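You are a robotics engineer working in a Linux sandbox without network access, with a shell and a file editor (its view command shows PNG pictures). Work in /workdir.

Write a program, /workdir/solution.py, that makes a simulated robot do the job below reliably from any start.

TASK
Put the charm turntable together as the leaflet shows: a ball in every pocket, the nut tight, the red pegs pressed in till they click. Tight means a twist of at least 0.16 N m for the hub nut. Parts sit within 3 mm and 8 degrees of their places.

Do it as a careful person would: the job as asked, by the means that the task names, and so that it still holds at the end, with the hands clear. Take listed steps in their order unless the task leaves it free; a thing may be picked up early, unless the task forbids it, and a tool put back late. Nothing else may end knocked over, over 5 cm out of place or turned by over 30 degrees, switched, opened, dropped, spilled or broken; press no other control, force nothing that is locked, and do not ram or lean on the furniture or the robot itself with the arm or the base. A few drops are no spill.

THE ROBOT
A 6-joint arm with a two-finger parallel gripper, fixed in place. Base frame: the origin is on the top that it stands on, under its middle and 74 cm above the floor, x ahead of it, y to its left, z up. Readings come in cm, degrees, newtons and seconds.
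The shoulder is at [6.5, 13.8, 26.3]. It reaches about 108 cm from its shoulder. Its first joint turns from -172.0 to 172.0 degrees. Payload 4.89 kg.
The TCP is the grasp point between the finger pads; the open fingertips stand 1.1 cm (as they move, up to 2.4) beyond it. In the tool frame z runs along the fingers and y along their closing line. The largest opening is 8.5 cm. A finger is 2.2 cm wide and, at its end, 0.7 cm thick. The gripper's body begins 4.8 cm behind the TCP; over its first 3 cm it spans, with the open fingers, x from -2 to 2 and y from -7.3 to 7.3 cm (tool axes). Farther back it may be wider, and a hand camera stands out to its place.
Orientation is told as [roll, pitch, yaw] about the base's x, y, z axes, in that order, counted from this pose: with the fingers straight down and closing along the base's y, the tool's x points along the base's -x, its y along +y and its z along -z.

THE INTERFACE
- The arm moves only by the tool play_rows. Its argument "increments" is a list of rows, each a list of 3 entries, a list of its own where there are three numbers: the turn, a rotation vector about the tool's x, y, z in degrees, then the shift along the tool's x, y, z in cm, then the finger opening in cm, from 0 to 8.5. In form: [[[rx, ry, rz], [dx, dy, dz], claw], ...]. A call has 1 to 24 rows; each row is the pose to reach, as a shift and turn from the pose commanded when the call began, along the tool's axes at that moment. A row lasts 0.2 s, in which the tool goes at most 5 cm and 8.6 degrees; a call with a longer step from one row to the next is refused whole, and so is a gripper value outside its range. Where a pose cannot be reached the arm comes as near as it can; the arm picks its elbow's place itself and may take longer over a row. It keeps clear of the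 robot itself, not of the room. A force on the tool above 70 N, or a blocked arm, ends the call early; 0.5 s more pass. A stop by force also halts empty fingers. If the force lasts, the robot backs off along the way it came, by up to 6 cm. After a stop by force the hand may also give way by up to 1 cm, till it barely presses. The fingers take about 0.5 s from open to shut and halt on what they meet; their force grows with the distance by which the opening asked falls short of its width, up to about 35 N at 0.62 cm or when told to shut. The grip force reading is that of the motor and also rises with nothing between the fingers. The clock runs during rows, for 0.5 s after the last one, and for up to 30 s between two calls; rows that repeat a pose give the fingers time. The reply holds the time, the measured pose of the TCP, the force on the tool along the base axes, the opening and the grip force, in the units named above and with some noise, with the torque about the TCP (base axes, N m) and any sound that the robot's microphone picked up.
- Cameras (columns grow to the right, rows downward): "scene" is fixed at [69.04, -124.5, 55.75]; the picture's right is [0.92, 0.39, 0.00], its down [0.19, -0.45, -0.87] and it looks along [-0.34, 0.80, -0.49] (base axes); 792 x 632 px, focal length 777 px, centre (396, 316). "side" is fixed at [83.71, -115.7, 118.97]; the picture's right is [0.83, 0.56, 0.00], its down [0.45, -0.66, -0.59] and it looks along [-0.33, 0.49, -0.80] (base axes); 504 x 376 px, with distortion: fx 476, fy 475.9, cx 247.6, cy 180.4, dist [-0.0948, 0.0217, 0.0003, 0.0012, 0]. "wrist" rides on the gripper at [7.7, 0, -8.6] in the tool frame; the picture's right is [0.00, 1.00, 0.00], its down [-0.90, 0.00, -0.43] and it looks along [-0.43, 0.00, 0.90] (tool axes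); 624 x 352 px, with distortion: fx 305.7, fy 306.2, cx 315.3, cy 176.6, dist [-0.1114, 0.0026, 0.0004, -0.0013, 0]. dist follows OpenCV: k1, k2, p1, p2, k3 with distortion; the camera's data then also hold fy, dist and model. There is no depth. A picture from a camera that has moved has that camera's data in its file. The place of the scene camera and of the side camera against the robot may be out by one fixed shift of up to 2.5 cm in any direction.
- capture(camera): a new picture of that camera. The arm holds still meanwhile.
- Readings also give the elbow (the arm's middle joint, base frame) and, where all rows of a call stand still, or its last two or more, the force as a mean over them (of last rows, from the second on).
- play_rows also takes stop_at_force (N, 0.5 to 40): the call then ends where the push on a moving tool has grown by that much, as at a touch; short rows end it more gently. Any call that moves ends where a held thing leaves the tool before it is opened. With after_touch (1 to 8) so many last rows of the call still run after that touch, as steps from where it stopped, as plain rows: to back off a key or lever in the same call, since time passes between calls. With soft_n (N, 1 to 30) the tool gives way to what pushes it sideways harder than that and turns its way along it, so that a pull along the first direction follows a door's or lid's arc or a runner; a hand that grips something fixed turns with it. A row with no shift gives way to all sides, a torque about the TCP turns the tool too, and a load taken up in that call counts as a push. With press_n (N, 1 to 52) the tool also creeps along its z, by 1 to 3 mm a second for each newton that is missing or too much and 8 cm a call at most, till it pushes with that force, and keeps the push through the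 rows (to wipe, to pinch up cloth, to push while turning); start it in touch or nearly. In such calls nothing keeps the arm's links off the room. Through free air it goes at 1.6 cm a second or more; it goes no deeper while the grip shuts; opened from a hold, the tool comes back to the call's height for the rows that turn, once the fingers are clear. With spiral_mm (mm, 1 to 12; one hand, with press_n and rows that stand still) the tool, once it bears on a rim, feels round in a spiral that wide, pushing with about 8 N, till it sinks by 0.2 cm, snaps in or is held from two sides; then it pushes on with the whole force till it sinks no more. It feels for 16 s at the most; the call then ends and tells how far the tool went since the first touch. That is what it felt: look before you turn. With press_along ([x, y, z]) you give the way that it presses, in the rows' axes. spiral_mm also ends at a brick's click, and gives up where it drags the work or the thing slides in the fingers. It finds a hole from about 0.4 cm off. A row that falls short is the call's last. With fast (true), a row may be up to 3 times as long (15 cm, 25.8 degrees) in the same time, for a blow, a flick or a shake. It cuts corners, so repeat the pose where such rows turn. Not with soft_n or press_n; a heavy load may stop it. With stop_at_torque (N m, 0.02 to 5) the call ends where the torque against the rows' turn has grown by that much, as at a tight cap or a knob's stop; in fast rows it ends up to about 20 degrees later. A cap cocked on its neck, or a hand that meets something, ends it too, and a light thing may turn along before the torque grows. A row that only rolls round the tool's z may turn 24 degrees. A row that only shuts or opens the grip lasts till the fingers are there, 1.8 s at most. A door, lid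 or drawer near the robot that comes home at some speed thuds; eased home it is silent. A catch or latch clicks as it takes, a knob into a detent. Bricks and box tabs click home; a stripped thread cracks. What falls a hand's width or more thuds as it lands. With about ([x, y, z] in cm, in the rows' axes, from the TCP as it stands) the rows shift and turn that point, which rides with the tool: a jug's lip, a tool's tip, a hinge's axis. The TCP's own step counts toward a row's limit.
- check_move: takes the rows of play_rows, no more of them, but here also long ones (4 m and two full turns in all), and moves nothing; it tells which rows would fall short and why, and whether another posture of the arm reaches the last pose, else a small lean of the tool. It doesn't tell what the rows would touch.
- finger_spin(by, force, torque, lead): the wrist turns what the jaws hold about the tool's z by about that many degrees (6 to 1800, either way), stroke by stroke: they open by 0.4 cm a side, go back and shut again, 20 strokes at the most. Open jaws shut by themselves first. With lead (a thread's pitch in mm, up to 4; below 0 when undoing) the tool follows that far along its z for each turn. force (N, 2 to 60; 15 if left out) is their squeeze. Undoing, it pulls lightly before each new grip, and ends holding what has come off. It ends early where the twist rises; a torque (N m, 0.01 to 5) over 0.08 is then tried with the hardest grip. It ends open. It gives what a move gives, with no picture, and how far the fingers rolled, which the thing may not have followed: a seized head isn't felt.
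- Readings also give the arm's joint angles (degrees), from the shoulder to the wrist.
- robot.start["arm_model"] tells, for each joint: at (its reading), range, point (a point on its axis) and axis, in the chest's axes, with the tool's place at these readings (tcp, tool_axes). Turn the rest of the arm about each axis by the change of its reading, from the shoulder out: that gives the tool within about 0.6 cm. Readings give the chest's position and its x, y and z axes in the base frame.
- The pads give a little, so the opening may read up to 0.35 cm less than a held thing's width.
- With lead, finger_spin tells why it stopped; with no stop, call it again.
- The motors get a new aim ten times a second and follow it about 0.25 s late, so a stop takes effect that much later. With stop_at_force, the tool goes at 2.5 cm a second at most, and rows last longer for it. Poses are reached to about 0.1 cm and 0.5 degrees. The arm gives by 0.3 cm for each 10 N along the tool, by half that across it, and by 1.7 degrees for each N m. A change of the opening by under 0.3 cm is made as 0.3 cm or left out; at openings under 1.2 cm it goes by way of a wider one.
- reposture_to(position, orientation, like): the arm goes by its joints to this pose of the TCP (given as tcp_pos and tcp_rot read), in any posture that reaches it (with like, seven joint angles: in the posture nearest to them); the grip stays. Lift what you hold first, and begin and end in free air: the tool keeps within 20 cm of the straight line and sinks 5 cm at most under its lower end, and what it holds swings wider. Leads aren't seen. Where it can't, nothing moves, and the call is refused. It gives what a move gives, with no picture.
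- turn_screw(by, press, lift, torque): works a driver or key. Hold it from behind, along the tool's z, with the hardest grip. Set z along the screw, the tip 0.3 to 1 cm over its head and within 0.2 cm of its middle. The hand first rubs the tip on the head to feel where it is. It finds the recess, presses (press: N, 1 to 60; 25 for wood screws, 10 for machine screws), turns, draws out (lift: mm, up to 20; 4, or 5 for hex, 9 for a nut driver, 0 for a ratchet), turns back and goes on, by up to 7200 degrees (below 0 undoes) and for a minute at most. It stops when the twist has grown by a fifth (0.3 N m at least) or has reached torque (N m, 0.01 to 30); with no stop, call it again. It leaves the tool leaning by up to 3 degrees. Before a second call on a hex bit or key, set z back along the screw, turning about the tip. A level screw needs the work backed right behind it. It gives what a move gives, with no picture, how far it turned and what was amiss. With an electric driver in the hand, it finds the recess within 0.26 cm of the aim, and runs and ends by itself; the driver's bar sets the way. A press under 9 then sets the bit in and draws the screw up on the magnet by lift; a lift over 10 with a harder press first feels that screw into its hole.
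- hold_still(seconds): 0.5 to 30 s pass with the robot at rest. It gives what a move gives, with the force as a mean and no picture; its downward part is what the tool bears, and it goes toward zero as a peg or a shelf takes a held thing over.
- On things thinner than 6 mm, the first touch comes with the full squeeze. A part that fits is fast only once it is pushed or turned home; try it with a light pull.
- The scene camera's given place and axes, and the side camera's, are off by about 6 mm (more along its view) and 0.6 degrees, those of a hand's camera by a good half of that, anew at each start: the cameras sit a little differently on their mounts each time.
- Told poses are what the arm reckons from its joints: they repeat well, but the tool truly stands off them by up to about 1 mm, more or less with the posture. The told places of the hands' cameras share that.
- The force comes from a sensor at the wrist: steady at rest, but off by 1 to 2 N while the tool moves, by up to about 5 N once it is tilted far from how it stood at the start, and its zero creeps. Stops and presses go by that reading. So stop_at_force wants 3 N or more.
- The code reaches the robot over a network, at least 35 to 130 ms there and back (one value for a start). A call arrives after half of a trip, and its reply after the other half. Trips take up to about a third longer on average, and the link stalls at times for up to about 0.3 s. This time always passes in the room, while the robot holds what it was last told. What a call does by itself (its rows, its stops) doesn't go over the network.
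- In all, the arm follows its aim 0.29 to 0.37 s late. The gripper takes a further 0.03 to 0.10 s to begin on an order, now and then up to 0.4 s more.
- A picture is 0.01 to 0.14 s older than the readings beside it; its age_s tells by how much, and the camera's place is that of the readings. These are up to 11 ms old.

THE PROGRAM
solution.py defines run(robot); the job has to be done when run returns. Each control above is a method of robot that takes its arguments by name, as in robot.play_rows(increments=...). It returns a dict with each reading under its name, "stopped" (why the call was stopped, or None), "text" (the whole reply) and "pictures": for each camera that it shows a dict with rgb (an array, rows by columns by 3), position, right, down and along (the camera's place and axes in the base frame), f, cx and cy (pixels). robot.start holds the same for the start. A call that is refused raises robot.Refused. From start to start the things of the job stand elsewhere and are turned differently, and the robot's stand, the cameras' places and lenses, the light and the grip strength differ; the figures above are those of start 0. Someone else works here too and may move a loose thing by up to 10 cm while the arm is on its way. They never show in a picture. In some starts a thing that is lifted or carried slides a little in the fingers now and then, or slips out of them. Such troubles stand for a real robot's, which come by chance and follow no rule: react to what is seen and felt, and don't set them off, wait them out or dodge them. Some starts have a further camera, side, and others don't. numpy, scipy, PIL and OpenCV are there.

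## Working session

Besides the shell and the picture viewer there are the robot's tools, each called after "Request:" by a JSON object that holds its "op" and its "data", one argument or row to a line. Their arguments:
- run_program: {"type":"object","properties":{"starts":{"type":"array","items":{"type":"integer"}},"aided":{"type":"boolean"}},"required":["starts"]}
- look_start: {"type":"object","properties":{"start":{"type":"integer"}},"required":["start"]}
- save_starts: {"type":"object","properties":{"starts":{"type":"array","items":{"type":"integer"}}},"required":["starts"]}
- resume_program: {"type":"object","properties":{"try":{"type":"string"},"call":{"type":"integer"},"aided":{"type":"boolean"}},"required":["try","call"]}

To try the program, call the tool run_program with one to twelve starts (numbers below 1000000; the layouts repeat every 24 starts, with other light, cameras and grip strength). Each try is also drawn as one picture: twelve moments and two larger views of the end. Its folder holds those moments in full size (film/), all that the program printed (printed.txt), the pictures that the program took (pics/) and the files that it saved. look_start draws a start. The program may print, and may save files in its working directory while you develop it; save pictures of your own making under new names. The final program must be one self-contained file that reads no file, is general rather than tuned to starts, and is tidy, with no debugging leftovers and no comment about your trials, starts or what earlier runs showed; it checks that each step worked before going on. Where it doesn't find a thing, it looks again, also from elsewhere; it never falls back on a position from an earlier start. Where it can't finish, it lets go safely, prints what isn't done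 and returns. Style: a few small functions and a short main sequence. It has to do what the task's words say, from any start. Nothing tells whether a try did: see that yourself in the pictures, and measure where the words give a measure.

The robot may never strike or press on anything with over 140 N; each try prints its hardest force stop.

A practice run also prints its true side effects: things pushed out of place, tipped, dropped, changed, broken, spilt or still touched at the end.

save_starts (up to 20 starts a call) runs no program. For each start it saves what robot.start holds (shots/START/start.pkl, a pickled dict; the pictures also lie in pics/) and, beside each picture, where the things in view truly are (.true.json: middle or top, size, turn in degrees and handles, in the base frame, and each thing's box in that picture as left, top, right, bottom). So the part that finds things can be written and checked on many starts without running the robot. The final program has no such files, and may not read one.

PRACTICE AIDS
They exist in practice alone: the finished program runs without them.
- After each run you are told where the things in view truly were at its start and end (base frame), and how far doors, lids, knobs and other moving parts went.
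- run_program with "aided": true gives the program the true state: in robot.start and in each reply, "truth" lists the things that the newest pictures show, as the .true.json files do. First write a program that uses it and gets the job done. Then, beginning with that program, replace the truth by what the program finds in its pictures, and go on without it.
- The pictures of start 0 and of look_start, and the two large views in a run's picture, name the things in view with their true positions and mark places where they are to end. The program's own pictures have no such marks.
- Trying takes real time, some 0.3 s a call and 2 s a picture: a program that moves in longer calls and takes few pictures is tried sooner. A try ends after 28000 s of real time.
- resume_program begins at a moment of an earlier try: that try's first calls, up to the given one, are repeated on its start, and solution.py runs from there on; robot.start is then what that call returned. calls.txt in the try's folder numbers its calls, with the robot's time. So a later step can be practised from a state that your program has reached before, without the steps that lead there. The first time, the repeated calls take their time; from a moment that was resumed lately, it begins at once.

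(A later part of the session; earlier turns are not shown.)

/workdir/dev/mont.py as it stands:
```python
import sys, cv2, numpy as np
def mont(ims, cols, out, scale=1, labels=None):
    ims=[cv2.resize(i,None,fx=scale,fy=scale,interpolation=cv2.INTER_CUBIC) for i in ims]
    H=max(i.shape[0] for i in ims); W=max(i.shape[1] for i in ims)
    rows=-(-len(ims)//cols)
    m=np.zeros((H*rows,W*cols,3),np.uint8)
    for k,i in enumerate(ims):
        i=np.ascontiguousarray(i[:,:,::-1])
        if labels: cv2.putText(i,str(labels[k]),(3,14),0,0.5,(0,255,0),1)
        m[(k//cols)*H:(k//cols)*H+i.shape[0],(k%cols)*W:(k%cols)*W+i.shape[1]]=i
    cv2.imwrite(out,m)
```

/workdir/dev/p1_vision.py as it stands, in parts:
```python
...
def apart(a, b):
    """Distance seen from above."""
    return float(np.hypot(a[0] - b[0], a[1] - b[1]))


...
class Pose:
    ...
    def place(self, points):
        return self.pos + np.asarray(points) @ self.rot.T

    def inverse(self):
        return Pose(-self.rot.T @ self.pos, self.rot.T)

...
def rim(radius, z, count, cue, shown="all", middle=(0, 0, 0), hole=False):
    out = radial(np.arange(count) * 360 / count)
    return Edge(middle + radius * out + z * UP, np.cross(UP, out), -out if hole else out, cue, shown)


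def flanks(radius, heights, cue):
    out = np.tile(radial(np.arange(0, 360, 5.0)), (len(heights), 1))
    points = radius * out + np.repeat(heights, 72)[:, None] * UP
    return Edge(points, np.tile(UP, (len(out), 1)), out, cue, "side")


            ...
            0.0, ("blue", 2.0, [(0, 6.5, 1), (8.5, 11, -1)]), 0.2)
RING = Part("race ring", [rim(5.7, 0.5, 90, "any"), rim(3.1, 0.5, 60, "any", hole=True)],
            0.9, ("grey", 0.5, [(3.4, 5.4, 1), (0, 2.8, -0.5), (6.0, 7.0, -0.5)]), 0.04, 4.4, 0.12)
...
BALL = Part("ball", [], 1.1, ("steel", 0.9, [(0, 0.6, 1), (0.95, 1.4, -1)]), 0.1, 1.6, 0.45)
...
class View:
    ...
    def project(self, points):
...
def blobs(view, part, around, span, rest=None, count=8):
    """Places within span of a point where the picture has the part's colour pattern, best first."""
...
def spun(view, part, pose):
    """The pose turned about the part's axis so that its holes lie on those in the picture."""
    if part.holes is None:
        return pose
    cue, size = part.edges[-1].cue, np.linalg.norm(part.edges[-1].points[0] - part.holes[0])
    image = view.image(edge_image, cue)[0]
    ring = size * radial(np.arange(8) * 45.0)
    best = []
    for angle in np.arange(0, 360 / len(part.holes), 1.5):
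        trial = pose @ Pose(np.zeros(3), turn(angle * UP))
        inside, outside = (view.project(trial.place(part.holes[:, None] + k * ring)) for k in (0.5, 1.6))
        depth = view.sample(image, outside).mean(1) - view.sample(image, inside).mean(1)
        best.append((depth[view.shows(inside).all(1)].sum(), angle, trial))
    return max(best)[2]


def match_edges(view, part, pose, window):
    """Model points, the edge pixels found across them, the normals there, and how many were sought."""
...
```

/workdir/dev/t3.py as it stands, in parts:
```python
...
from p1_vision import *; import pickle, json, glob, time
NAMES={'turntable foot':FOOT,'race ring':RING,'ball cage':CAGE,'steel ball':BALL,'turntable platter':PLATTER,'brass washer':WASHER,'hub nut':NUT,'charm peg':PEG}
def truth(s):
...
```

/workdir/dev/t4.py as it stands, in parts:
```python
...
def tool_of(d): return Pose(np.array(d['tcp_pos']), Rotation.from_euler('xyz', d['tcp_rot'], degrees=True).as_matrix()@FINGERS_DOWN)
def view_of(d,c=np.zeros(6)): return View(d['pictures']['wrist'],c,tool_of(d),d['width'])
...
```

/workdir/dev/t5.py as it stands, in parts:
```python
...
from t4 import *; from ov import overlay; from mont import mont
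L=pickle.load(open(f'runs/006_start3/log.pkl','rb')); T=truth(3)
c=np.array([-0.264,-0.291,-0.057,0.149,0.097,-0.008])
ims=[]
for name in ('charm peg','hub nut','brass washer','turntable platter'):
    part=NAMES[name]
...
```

View /tmp/m.png

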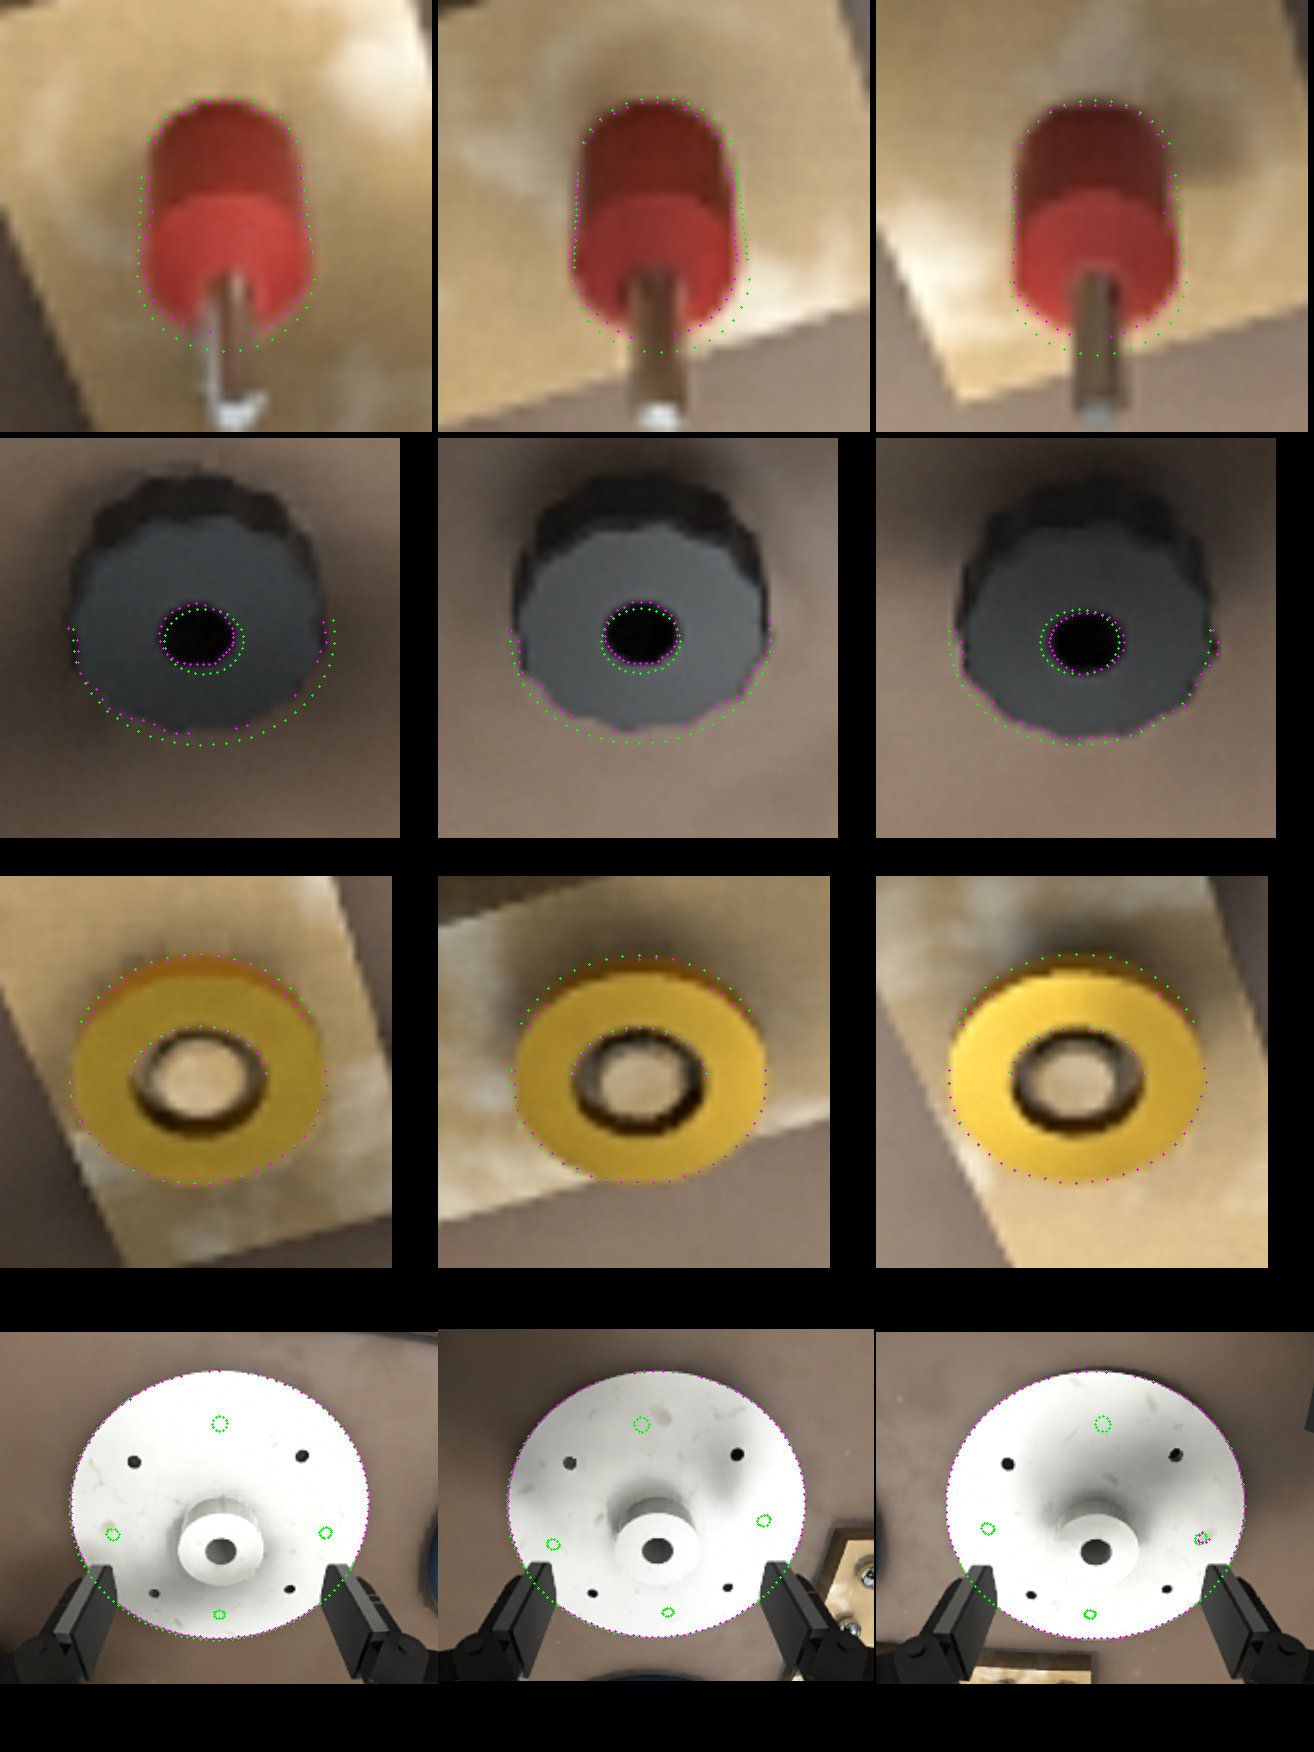

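```bash
cd /workdir; sed -i 's/part.edges\[-1\].points\[0\] - part.holes\[0\]/part.edges[-1].points[0] - part.holes[-1]/' dev/p1_vision.py; cat > dev/t6.py <<'E'
import sys; sys.path.insert(0,'dev')
from t4 import *; from ov import overlay; from mont import mont
import dataclasses
L=pickle.load(open(f'runs/006_start3/log.pkl','rb')); T=truth(3)
c=np.array([-0.264,-0.291,-0.057,0.149,0.097,-0.008])
def geo(name,make,x0):
    part=NAMES[name]; V=[view_of(d,c) for t,d in L if t.startswith(name)]
    d=[d for t,d in L if t.startswith(name)][0]
    tp=min(T[name],key=lambda q:apart(q,d['tcp_pos']))
    x=np.r_[tp[:2],x0]
    for w in (4,3,2,2):
        P=dataclasses.replace(part,edges=make(*x[2:])); pose=Pose(np.array([x[0],x[1],part.rest]))
        # per-edge matches with indices
        M=[]
        for v in V:
            for k,e in enumerate(P.edges):
                pts,pix,nor,_=match_edges(v,dataclasses.replace(P,edges=[e]),pose,w)
                idx=[np.argmin(np.linalg.norm(e.points-p,axis=1)) for p in pts]
                M.append((v,k,idx,pix,nor))
        def err(x):
            E=make(*x[2:]); pose=Pose(np.array([x[0],x[1],part.rest]))
            return np.concatenate([((v.project(pose.place(E[k].points[idx]))-pix)*nor).sum(1) for v,k,idx,pix,nor in M if idx])
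        x=least_squares(err,x,loss='soft_l1',f_scale=0.3).x
    print(name,tp,x.round(3),np.std(err(x)),len(err(x)))
geo('charm peg',lambda r,z0,z1:[rim(r,z1,32,'red','back'),rim(r,z0,32,'red','front'),flanks(r,np.linspace(0.8,2.0,8),'red')],[0.68,0.6,2.1])
geo('hub nut',lambda r,R,z:[rim(r,z,32,'light',hole=True),rim(R,z,60,'any','back')],[0.42,1.42,1.6])
geo('brass washer',lambda r,R,z:[rim(R,z,48,'yellow'),rim(r,z,32,'yellow','back',hole=True)],[0.75,1.4,0.4])
geo('race ring',lambda r,R,z:[rim(R,z,90,'any'),rim(r,z,60,'any',hole=True)],[3.1,5.7,0.5])
geo('turntable foot',lambda R,z,R2,z2:[rim(R,z,120,'blue'),rim(R2,z2,60,'light','front')],[7.5,1,6.18,2.6])
geo('turntable platter',lambda R,z,r,z2:[rim(R,z,120,'light'),rim(r,z2,32,'light',hole=True)],[7.8,0.8,0.75,2.6])
E
python3 dev/t6.py; python3 - <<'E'
import pickle,sys
sys.path.insert(0,'/workdir/dev')
from mont import mont
L=[x for r in ('007_start3','008_start3','011_start3') for x in pickle.load(open(f'/workdir/runs/{r}/log.pkl','rb')) if 'wrist' in x[1]['pictures']]
mont([d['pictures']['wrist']['rgb'] for t,d in L],3,'/tmp/m.png',0.9,[t for t,d in L])
E
```

```text
charm peg [ 35.3 -79.5   2.9 109. ] [ 35.32  -79.537   0.66    0.589   2.211] 0.350913854948668 141
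hub nut [ 42.4 -51.7   0.9  59. ] [ 42.484 -51.641   0.413   1.407   1.636] 0.5990828877361492 197
brass washer [ 14.9 -86.5   2.3 109. ] [ 14.955 -86.524   0.723   1.409   0.381] 0.36310214958239667 180
race ring [ 11.7 -64.6   1.2 100. ] [ 11.761 -64.63    3.101   5.725   0.433] 0.3740027451398707 450
turntable foot [ 21.4 -47.1   4.6  84. ] [ 21.456 -47.121   7.437   1.198   6.215   2.56 ] 0.428052425465857 779
turntable platter [ 21.7 -27.1   1.3  93. ] [ 21.765 -27.13    7.815   0.703   0.726   2.474] 0.40322950207447267 401
```

View /tmp/m.png

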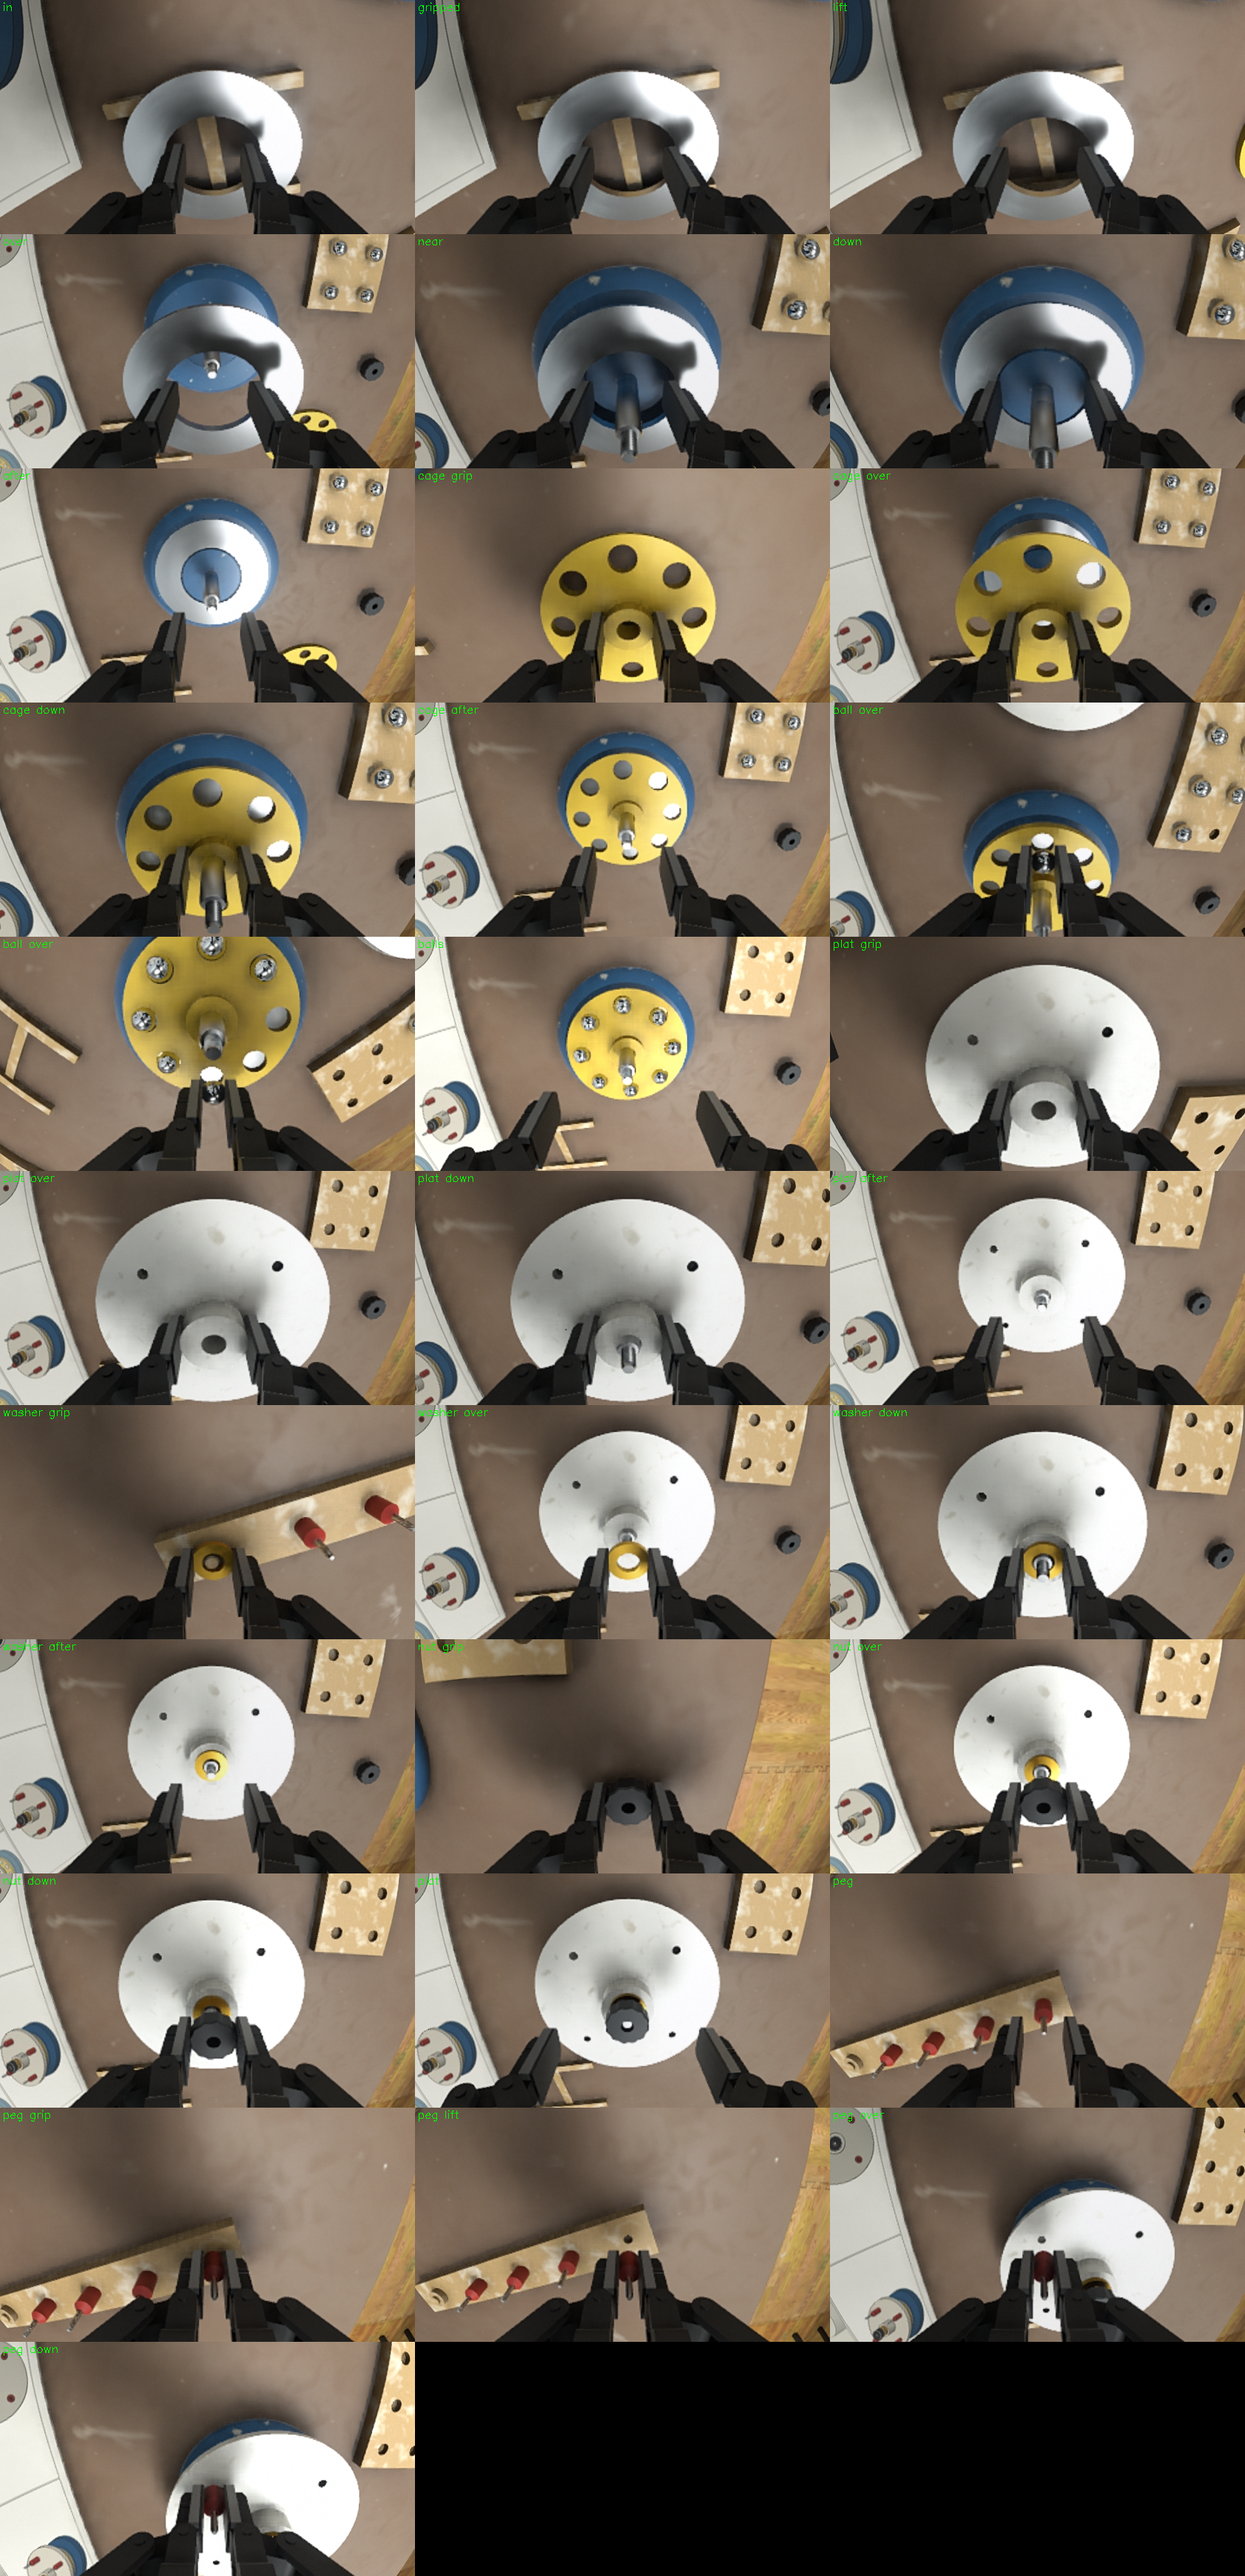

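```bash
cd /workdir; df -h . | tail -1; du -sh runs/*; ls runs/008_start3 runs/008_start3/pics | head -20; cat > /tmp/a.py <<'E'
import sys; sys.path.insert(0,'dev')
from t4 import *
for s in range(0,40):
    d=pickle.load(open(f'shots/{s}/start.pkl','rb')); T=truth(s); f=T['turntable foot'][0]
    rho=lambda p: round(float(np.hypot(p[0]-6,p[1])))
    if s<24: print(s,d['tcp_pos'],d['tcp_rot'],d['joint angles'][-1],np.round(d['arm_model']['joints'][0]['point'],1) if 'joints' in d['arm_model'] else '',d['chest position'],'foot',f[:2],rho(f),'plat',T['turntable platter'][0][:2],'nut',round(apart(f,T['hub nut'][0])), 'side' in d['pictures'])
L=pickle.load(open(f'runs/006_start3/log.pkl','rb'))
M=np.array([(tool_of(d).inverse()@view_of(d).told).pos for t,d in L]); print(M.mean(0),M.std(0))
print(L[0][1]['truth'][:2] if isinstance(L[0][1]['truth'],list) else L[0][1]['truth'])
L=pickle.load(open(f'runs/004_start0/log.pkl','rb'));T=truth(0)
for t,d in L:
    if t.startswith('steel') or t=='top':
        v=view_of(d)
        print(t,[(round(float(sc),2),(p-min(T['steel ball'],key=lambda q:apart(q,p))[:3])[:2].round(2).tolist()) for sc,p in blobs(v,BALL,np.array([43,-33,0]),14,count=12)])
E
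python3 /tmp/a.py
```

```text
/dev/vda        252G  1.8G   80G   3% /
5.5M	runs/003_start0
34M	runs/004_start0
4.9M	runs/005_start3
31M	runs/006_start3
28M	runs/007_start3
48M	runs/008_start3
22M	runs/009_start3
23M	runs/010_start3
26M	runs/011_start3
5.1M	runs/012_start11
runs/008_start3:
calls.txt
film
film.png
log.pkl
pics
printed.txt
solution.py

runs/008_start3/pics:
035_scene.json
035_scene.png
041_wrist.json
041_wrist.png
045_wrist.json
045_wrist.png
046_scene.json
046_scene.png
050_wrist.json
050_wrist.png
0 [76.17, 10.74, 22.01] [0.0, 0.0, 0.0] -2.2  [-0.08, 0.01, 26.3] foot [ 26.9 -49.5] 54 plat [ 21.8 -28.1] nut 15 True
1 [5.55, -45.86, 28.04] [0.0, 0.0, -0.1] -107.4  [0.01, 0.0, 26.27] foot [ 27.1 -46.7] 51 plat [ 19.2 -26.5] nut 15 True
2 [8.67, -42.69, 32.16] [0.0, 0.0, 0.0] -104.6  [-0.01, -0.01, 26.3] foot [ 22.5 -45.4] 48 plat [ 14.2 -27. ] nut 22 True
3 [38.26, -28.65, 35.31] [-0.1, -0.1, 0.0] -59.7  [0.01, 0.01, 26.29] foot [ 21.4 -47.1] 50 plat [ 21.7 -27.1] nut 21 True
4 [15.19, -42.67, 27.31] [0.0, -0.1, 0.1] -95.8  [0.01, -0.01, 26.3] foot [ 27.5 -48. ] 53 plat [ 21.8 -27.4] nut 15 True
5 [40.92, -49.93, 32.85] [0.0, 0.0, 0.0] -67.7  [0.0, 0.02, 26.31] foot [ 23.3 -49.2] 52 plat [ 20.8 -29.9] nut 20 True
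6 [35.17, -44.64, 33.48] [0.0, 0.0, 0.0] -71.3  [0.02, 0.0, 26.3] foot [ 24.7 -48.8] 52 plat [ 26.  -24.3] nut 14 True
7 [13.07, -41.26, 31.6] [0.0, 0.0, 0.0] -98.9  [0.01, -0.0, 26.3] foot [ 28.2 -49.1] 54 plat [ 20.9 -29.2] nut 14 True
8 [45.31, -14.29, 29.28] [0.1, 0.0, -0.1] -38.6  [0.01, 0.0, 26.3] foot [ 23.6 -49.1] 52 plat [ 21.7 -23.1] nut 19 True
9 [-4.27, -55.87, 34.01] [0.0, 0.0, 0.0] -114.0  [-0.01, -0.0, 26.31] foot [ 26.3 -47.1] 51 plat [ 21.6 -25.7] nut 14 True
10 [41.78, -13.07, 28.48] [-0.1, 0.0, -0.1] -40.6  [-0.0, -0.01, 26.31] foot [ 24.8 -48.5] 52 plat [ 22.  -29.4] nut 19 True
11 [0.55, 47.48, 31.87] [0.0, 0.0, 0.0] 80.3  [-0.01, 0.0, 26.32] foot [28.3 40.9] 47 plat [17.5 16.2] nut 12 True
12 [47.67, -27.67, 25.43] [0.0, 0.0, 0.0] -49.1  [-0.01, -0.01, 26.29] foot [ 25.2 -49.3] 53 plat [ 21.2 -27.1] nut 18 True
13 [51.31, -34.29, 25.67] [0.0, 0.0, 0.0] -50.7  [0.01, 0.0, 26.3] foot [ 22.1 -47.2] 50 plat [ 18.1 -26.3] nut 18 True
14 [54.71, -18.84, 28.67] [0.0, 0.0, 0.0] -36.0  [0.01, -0.01, 26.29] foot [ 27.5 -47.8] 52 plat [ 22.8 -26.1] nut 11 True
15 [62.18, 11.91, 22.02] [0.0, 0.0, 0.0] -1.5  [-0.08, -0.0, 26.29] foot [ 26.4 -45.6] 50 plat [ 21.1 -25.5] nut 17 True
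16 [17.23, -40.83, 30.76] [0.0, 0.0, -0.1] -93.0  [0.01, 0.0, 26.29] foot [ 25.7 -48.9] 53 plat [ 22.1 -22.4] nut 20 True
17 [33.43, -30.4, 30.52] [-0.1, 0.1, -0.1] -66.9  [0.02, -0.01, 26.29] foot [ 30.  -50.7] 56 plat [ 24.2 -24.4] nut 15 True
18 [46.85, -17.7, 26.42] [0.0, 0.0, -0.1] -40.9  [-0.01, 0.01, 26.3] foot [ 23.9 -49.1] 52 plat [ 23.5 -22.7] nut 18 True
19 [46.01, -31.48, 33.58] [0.0, 0.0, -0.1] -53.4  [-0.01, -0.01, 26.31] foot [ 27.1 -49.2] 54 plat [ 20.4 -26. ] nut 18 True
20 [40.73, -35.63, 26.51] [0.0, 0.0, 0.0] -61.3  [0.01, -0.02, 26.3] foot [ 24.2 -46.9] 50 plat [ 20.5 -25.5] nut 16 True
21 [38.54, -21.63, 24.73] [0.0, 0.0, 0.0] -53.6  [0.01, 0.01, 26.31] foot [ 23.5 -48.3] 51 plat [ 21.6 -22.6] nut 14 True
22 [5.56, -45.44, 33.1] [0.0, 0.0, -0.1] -107.6  [0.02, 0.0, 26.3] foot [ 25.5 -49. ] 53 plat [ 22.3 -27.4] nut 19 True
23 [47.71, -14.92, 29.35] [0.0, -0.1, -0.1] -37.2  [0.01, -0.01, 26.32] foot [ 23.3 -44.9] 48 plat [ 25.4 -23. ] nut 16 True
[ 7.68987487e+00 -2.73207620e-04 -8.59476044e+00] [0.0179469  0.02685606 0.01514202]
[{'name': 'turntable foot', 'centre': [21.4, -47.1, 4.6], 'size': [15.0, 15.0, 9.2], 'yaw': 84.0, 'tilt': 0, 'foot_top_z': [0.0, 9.2]}, {'name': 'race ring', 'centre': [11.7, -64.6, 1.2], 'size': [11.4, 11.4, 0.5], 'yaw': 100.0, 'tilt': 0, 'foot_top_z': [0.9, 1.4]}]
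top [(0.24, [0.42, -0.43]), (0.22, [0.49, -0.39]), (0.22, [0.44, -0.4]), (0.21, [0.47, -0.39]), (0.18, [0.6, -0.47]), (0.17, [0.61, -0.42]), (0.15, [-1.96, 1.2]), (0.13, [-1.91, 1.64]), (0.11, [0.38, 0.07])]
steel ball_12 [(0.28, [-0.14, -0.5]), (0.28, [-0.03, -0.4]), (0.27, [-0.13, -0.47]), (0.25, [-0.22, -0.53]), (0.24, [-0.02, -0.5]), (0.23, [-0.01, -0.57])]
steel ball_6 [(0.3, [-0.13, -0.52]), (0.3, [-0.0, -0.42]), (0.29, [-0.0, -0.54]), (0.28, [-0.22, -0.59]), (0.27, [-0.0, -0.61]), (0.11, [0.15, -0.86])]
```

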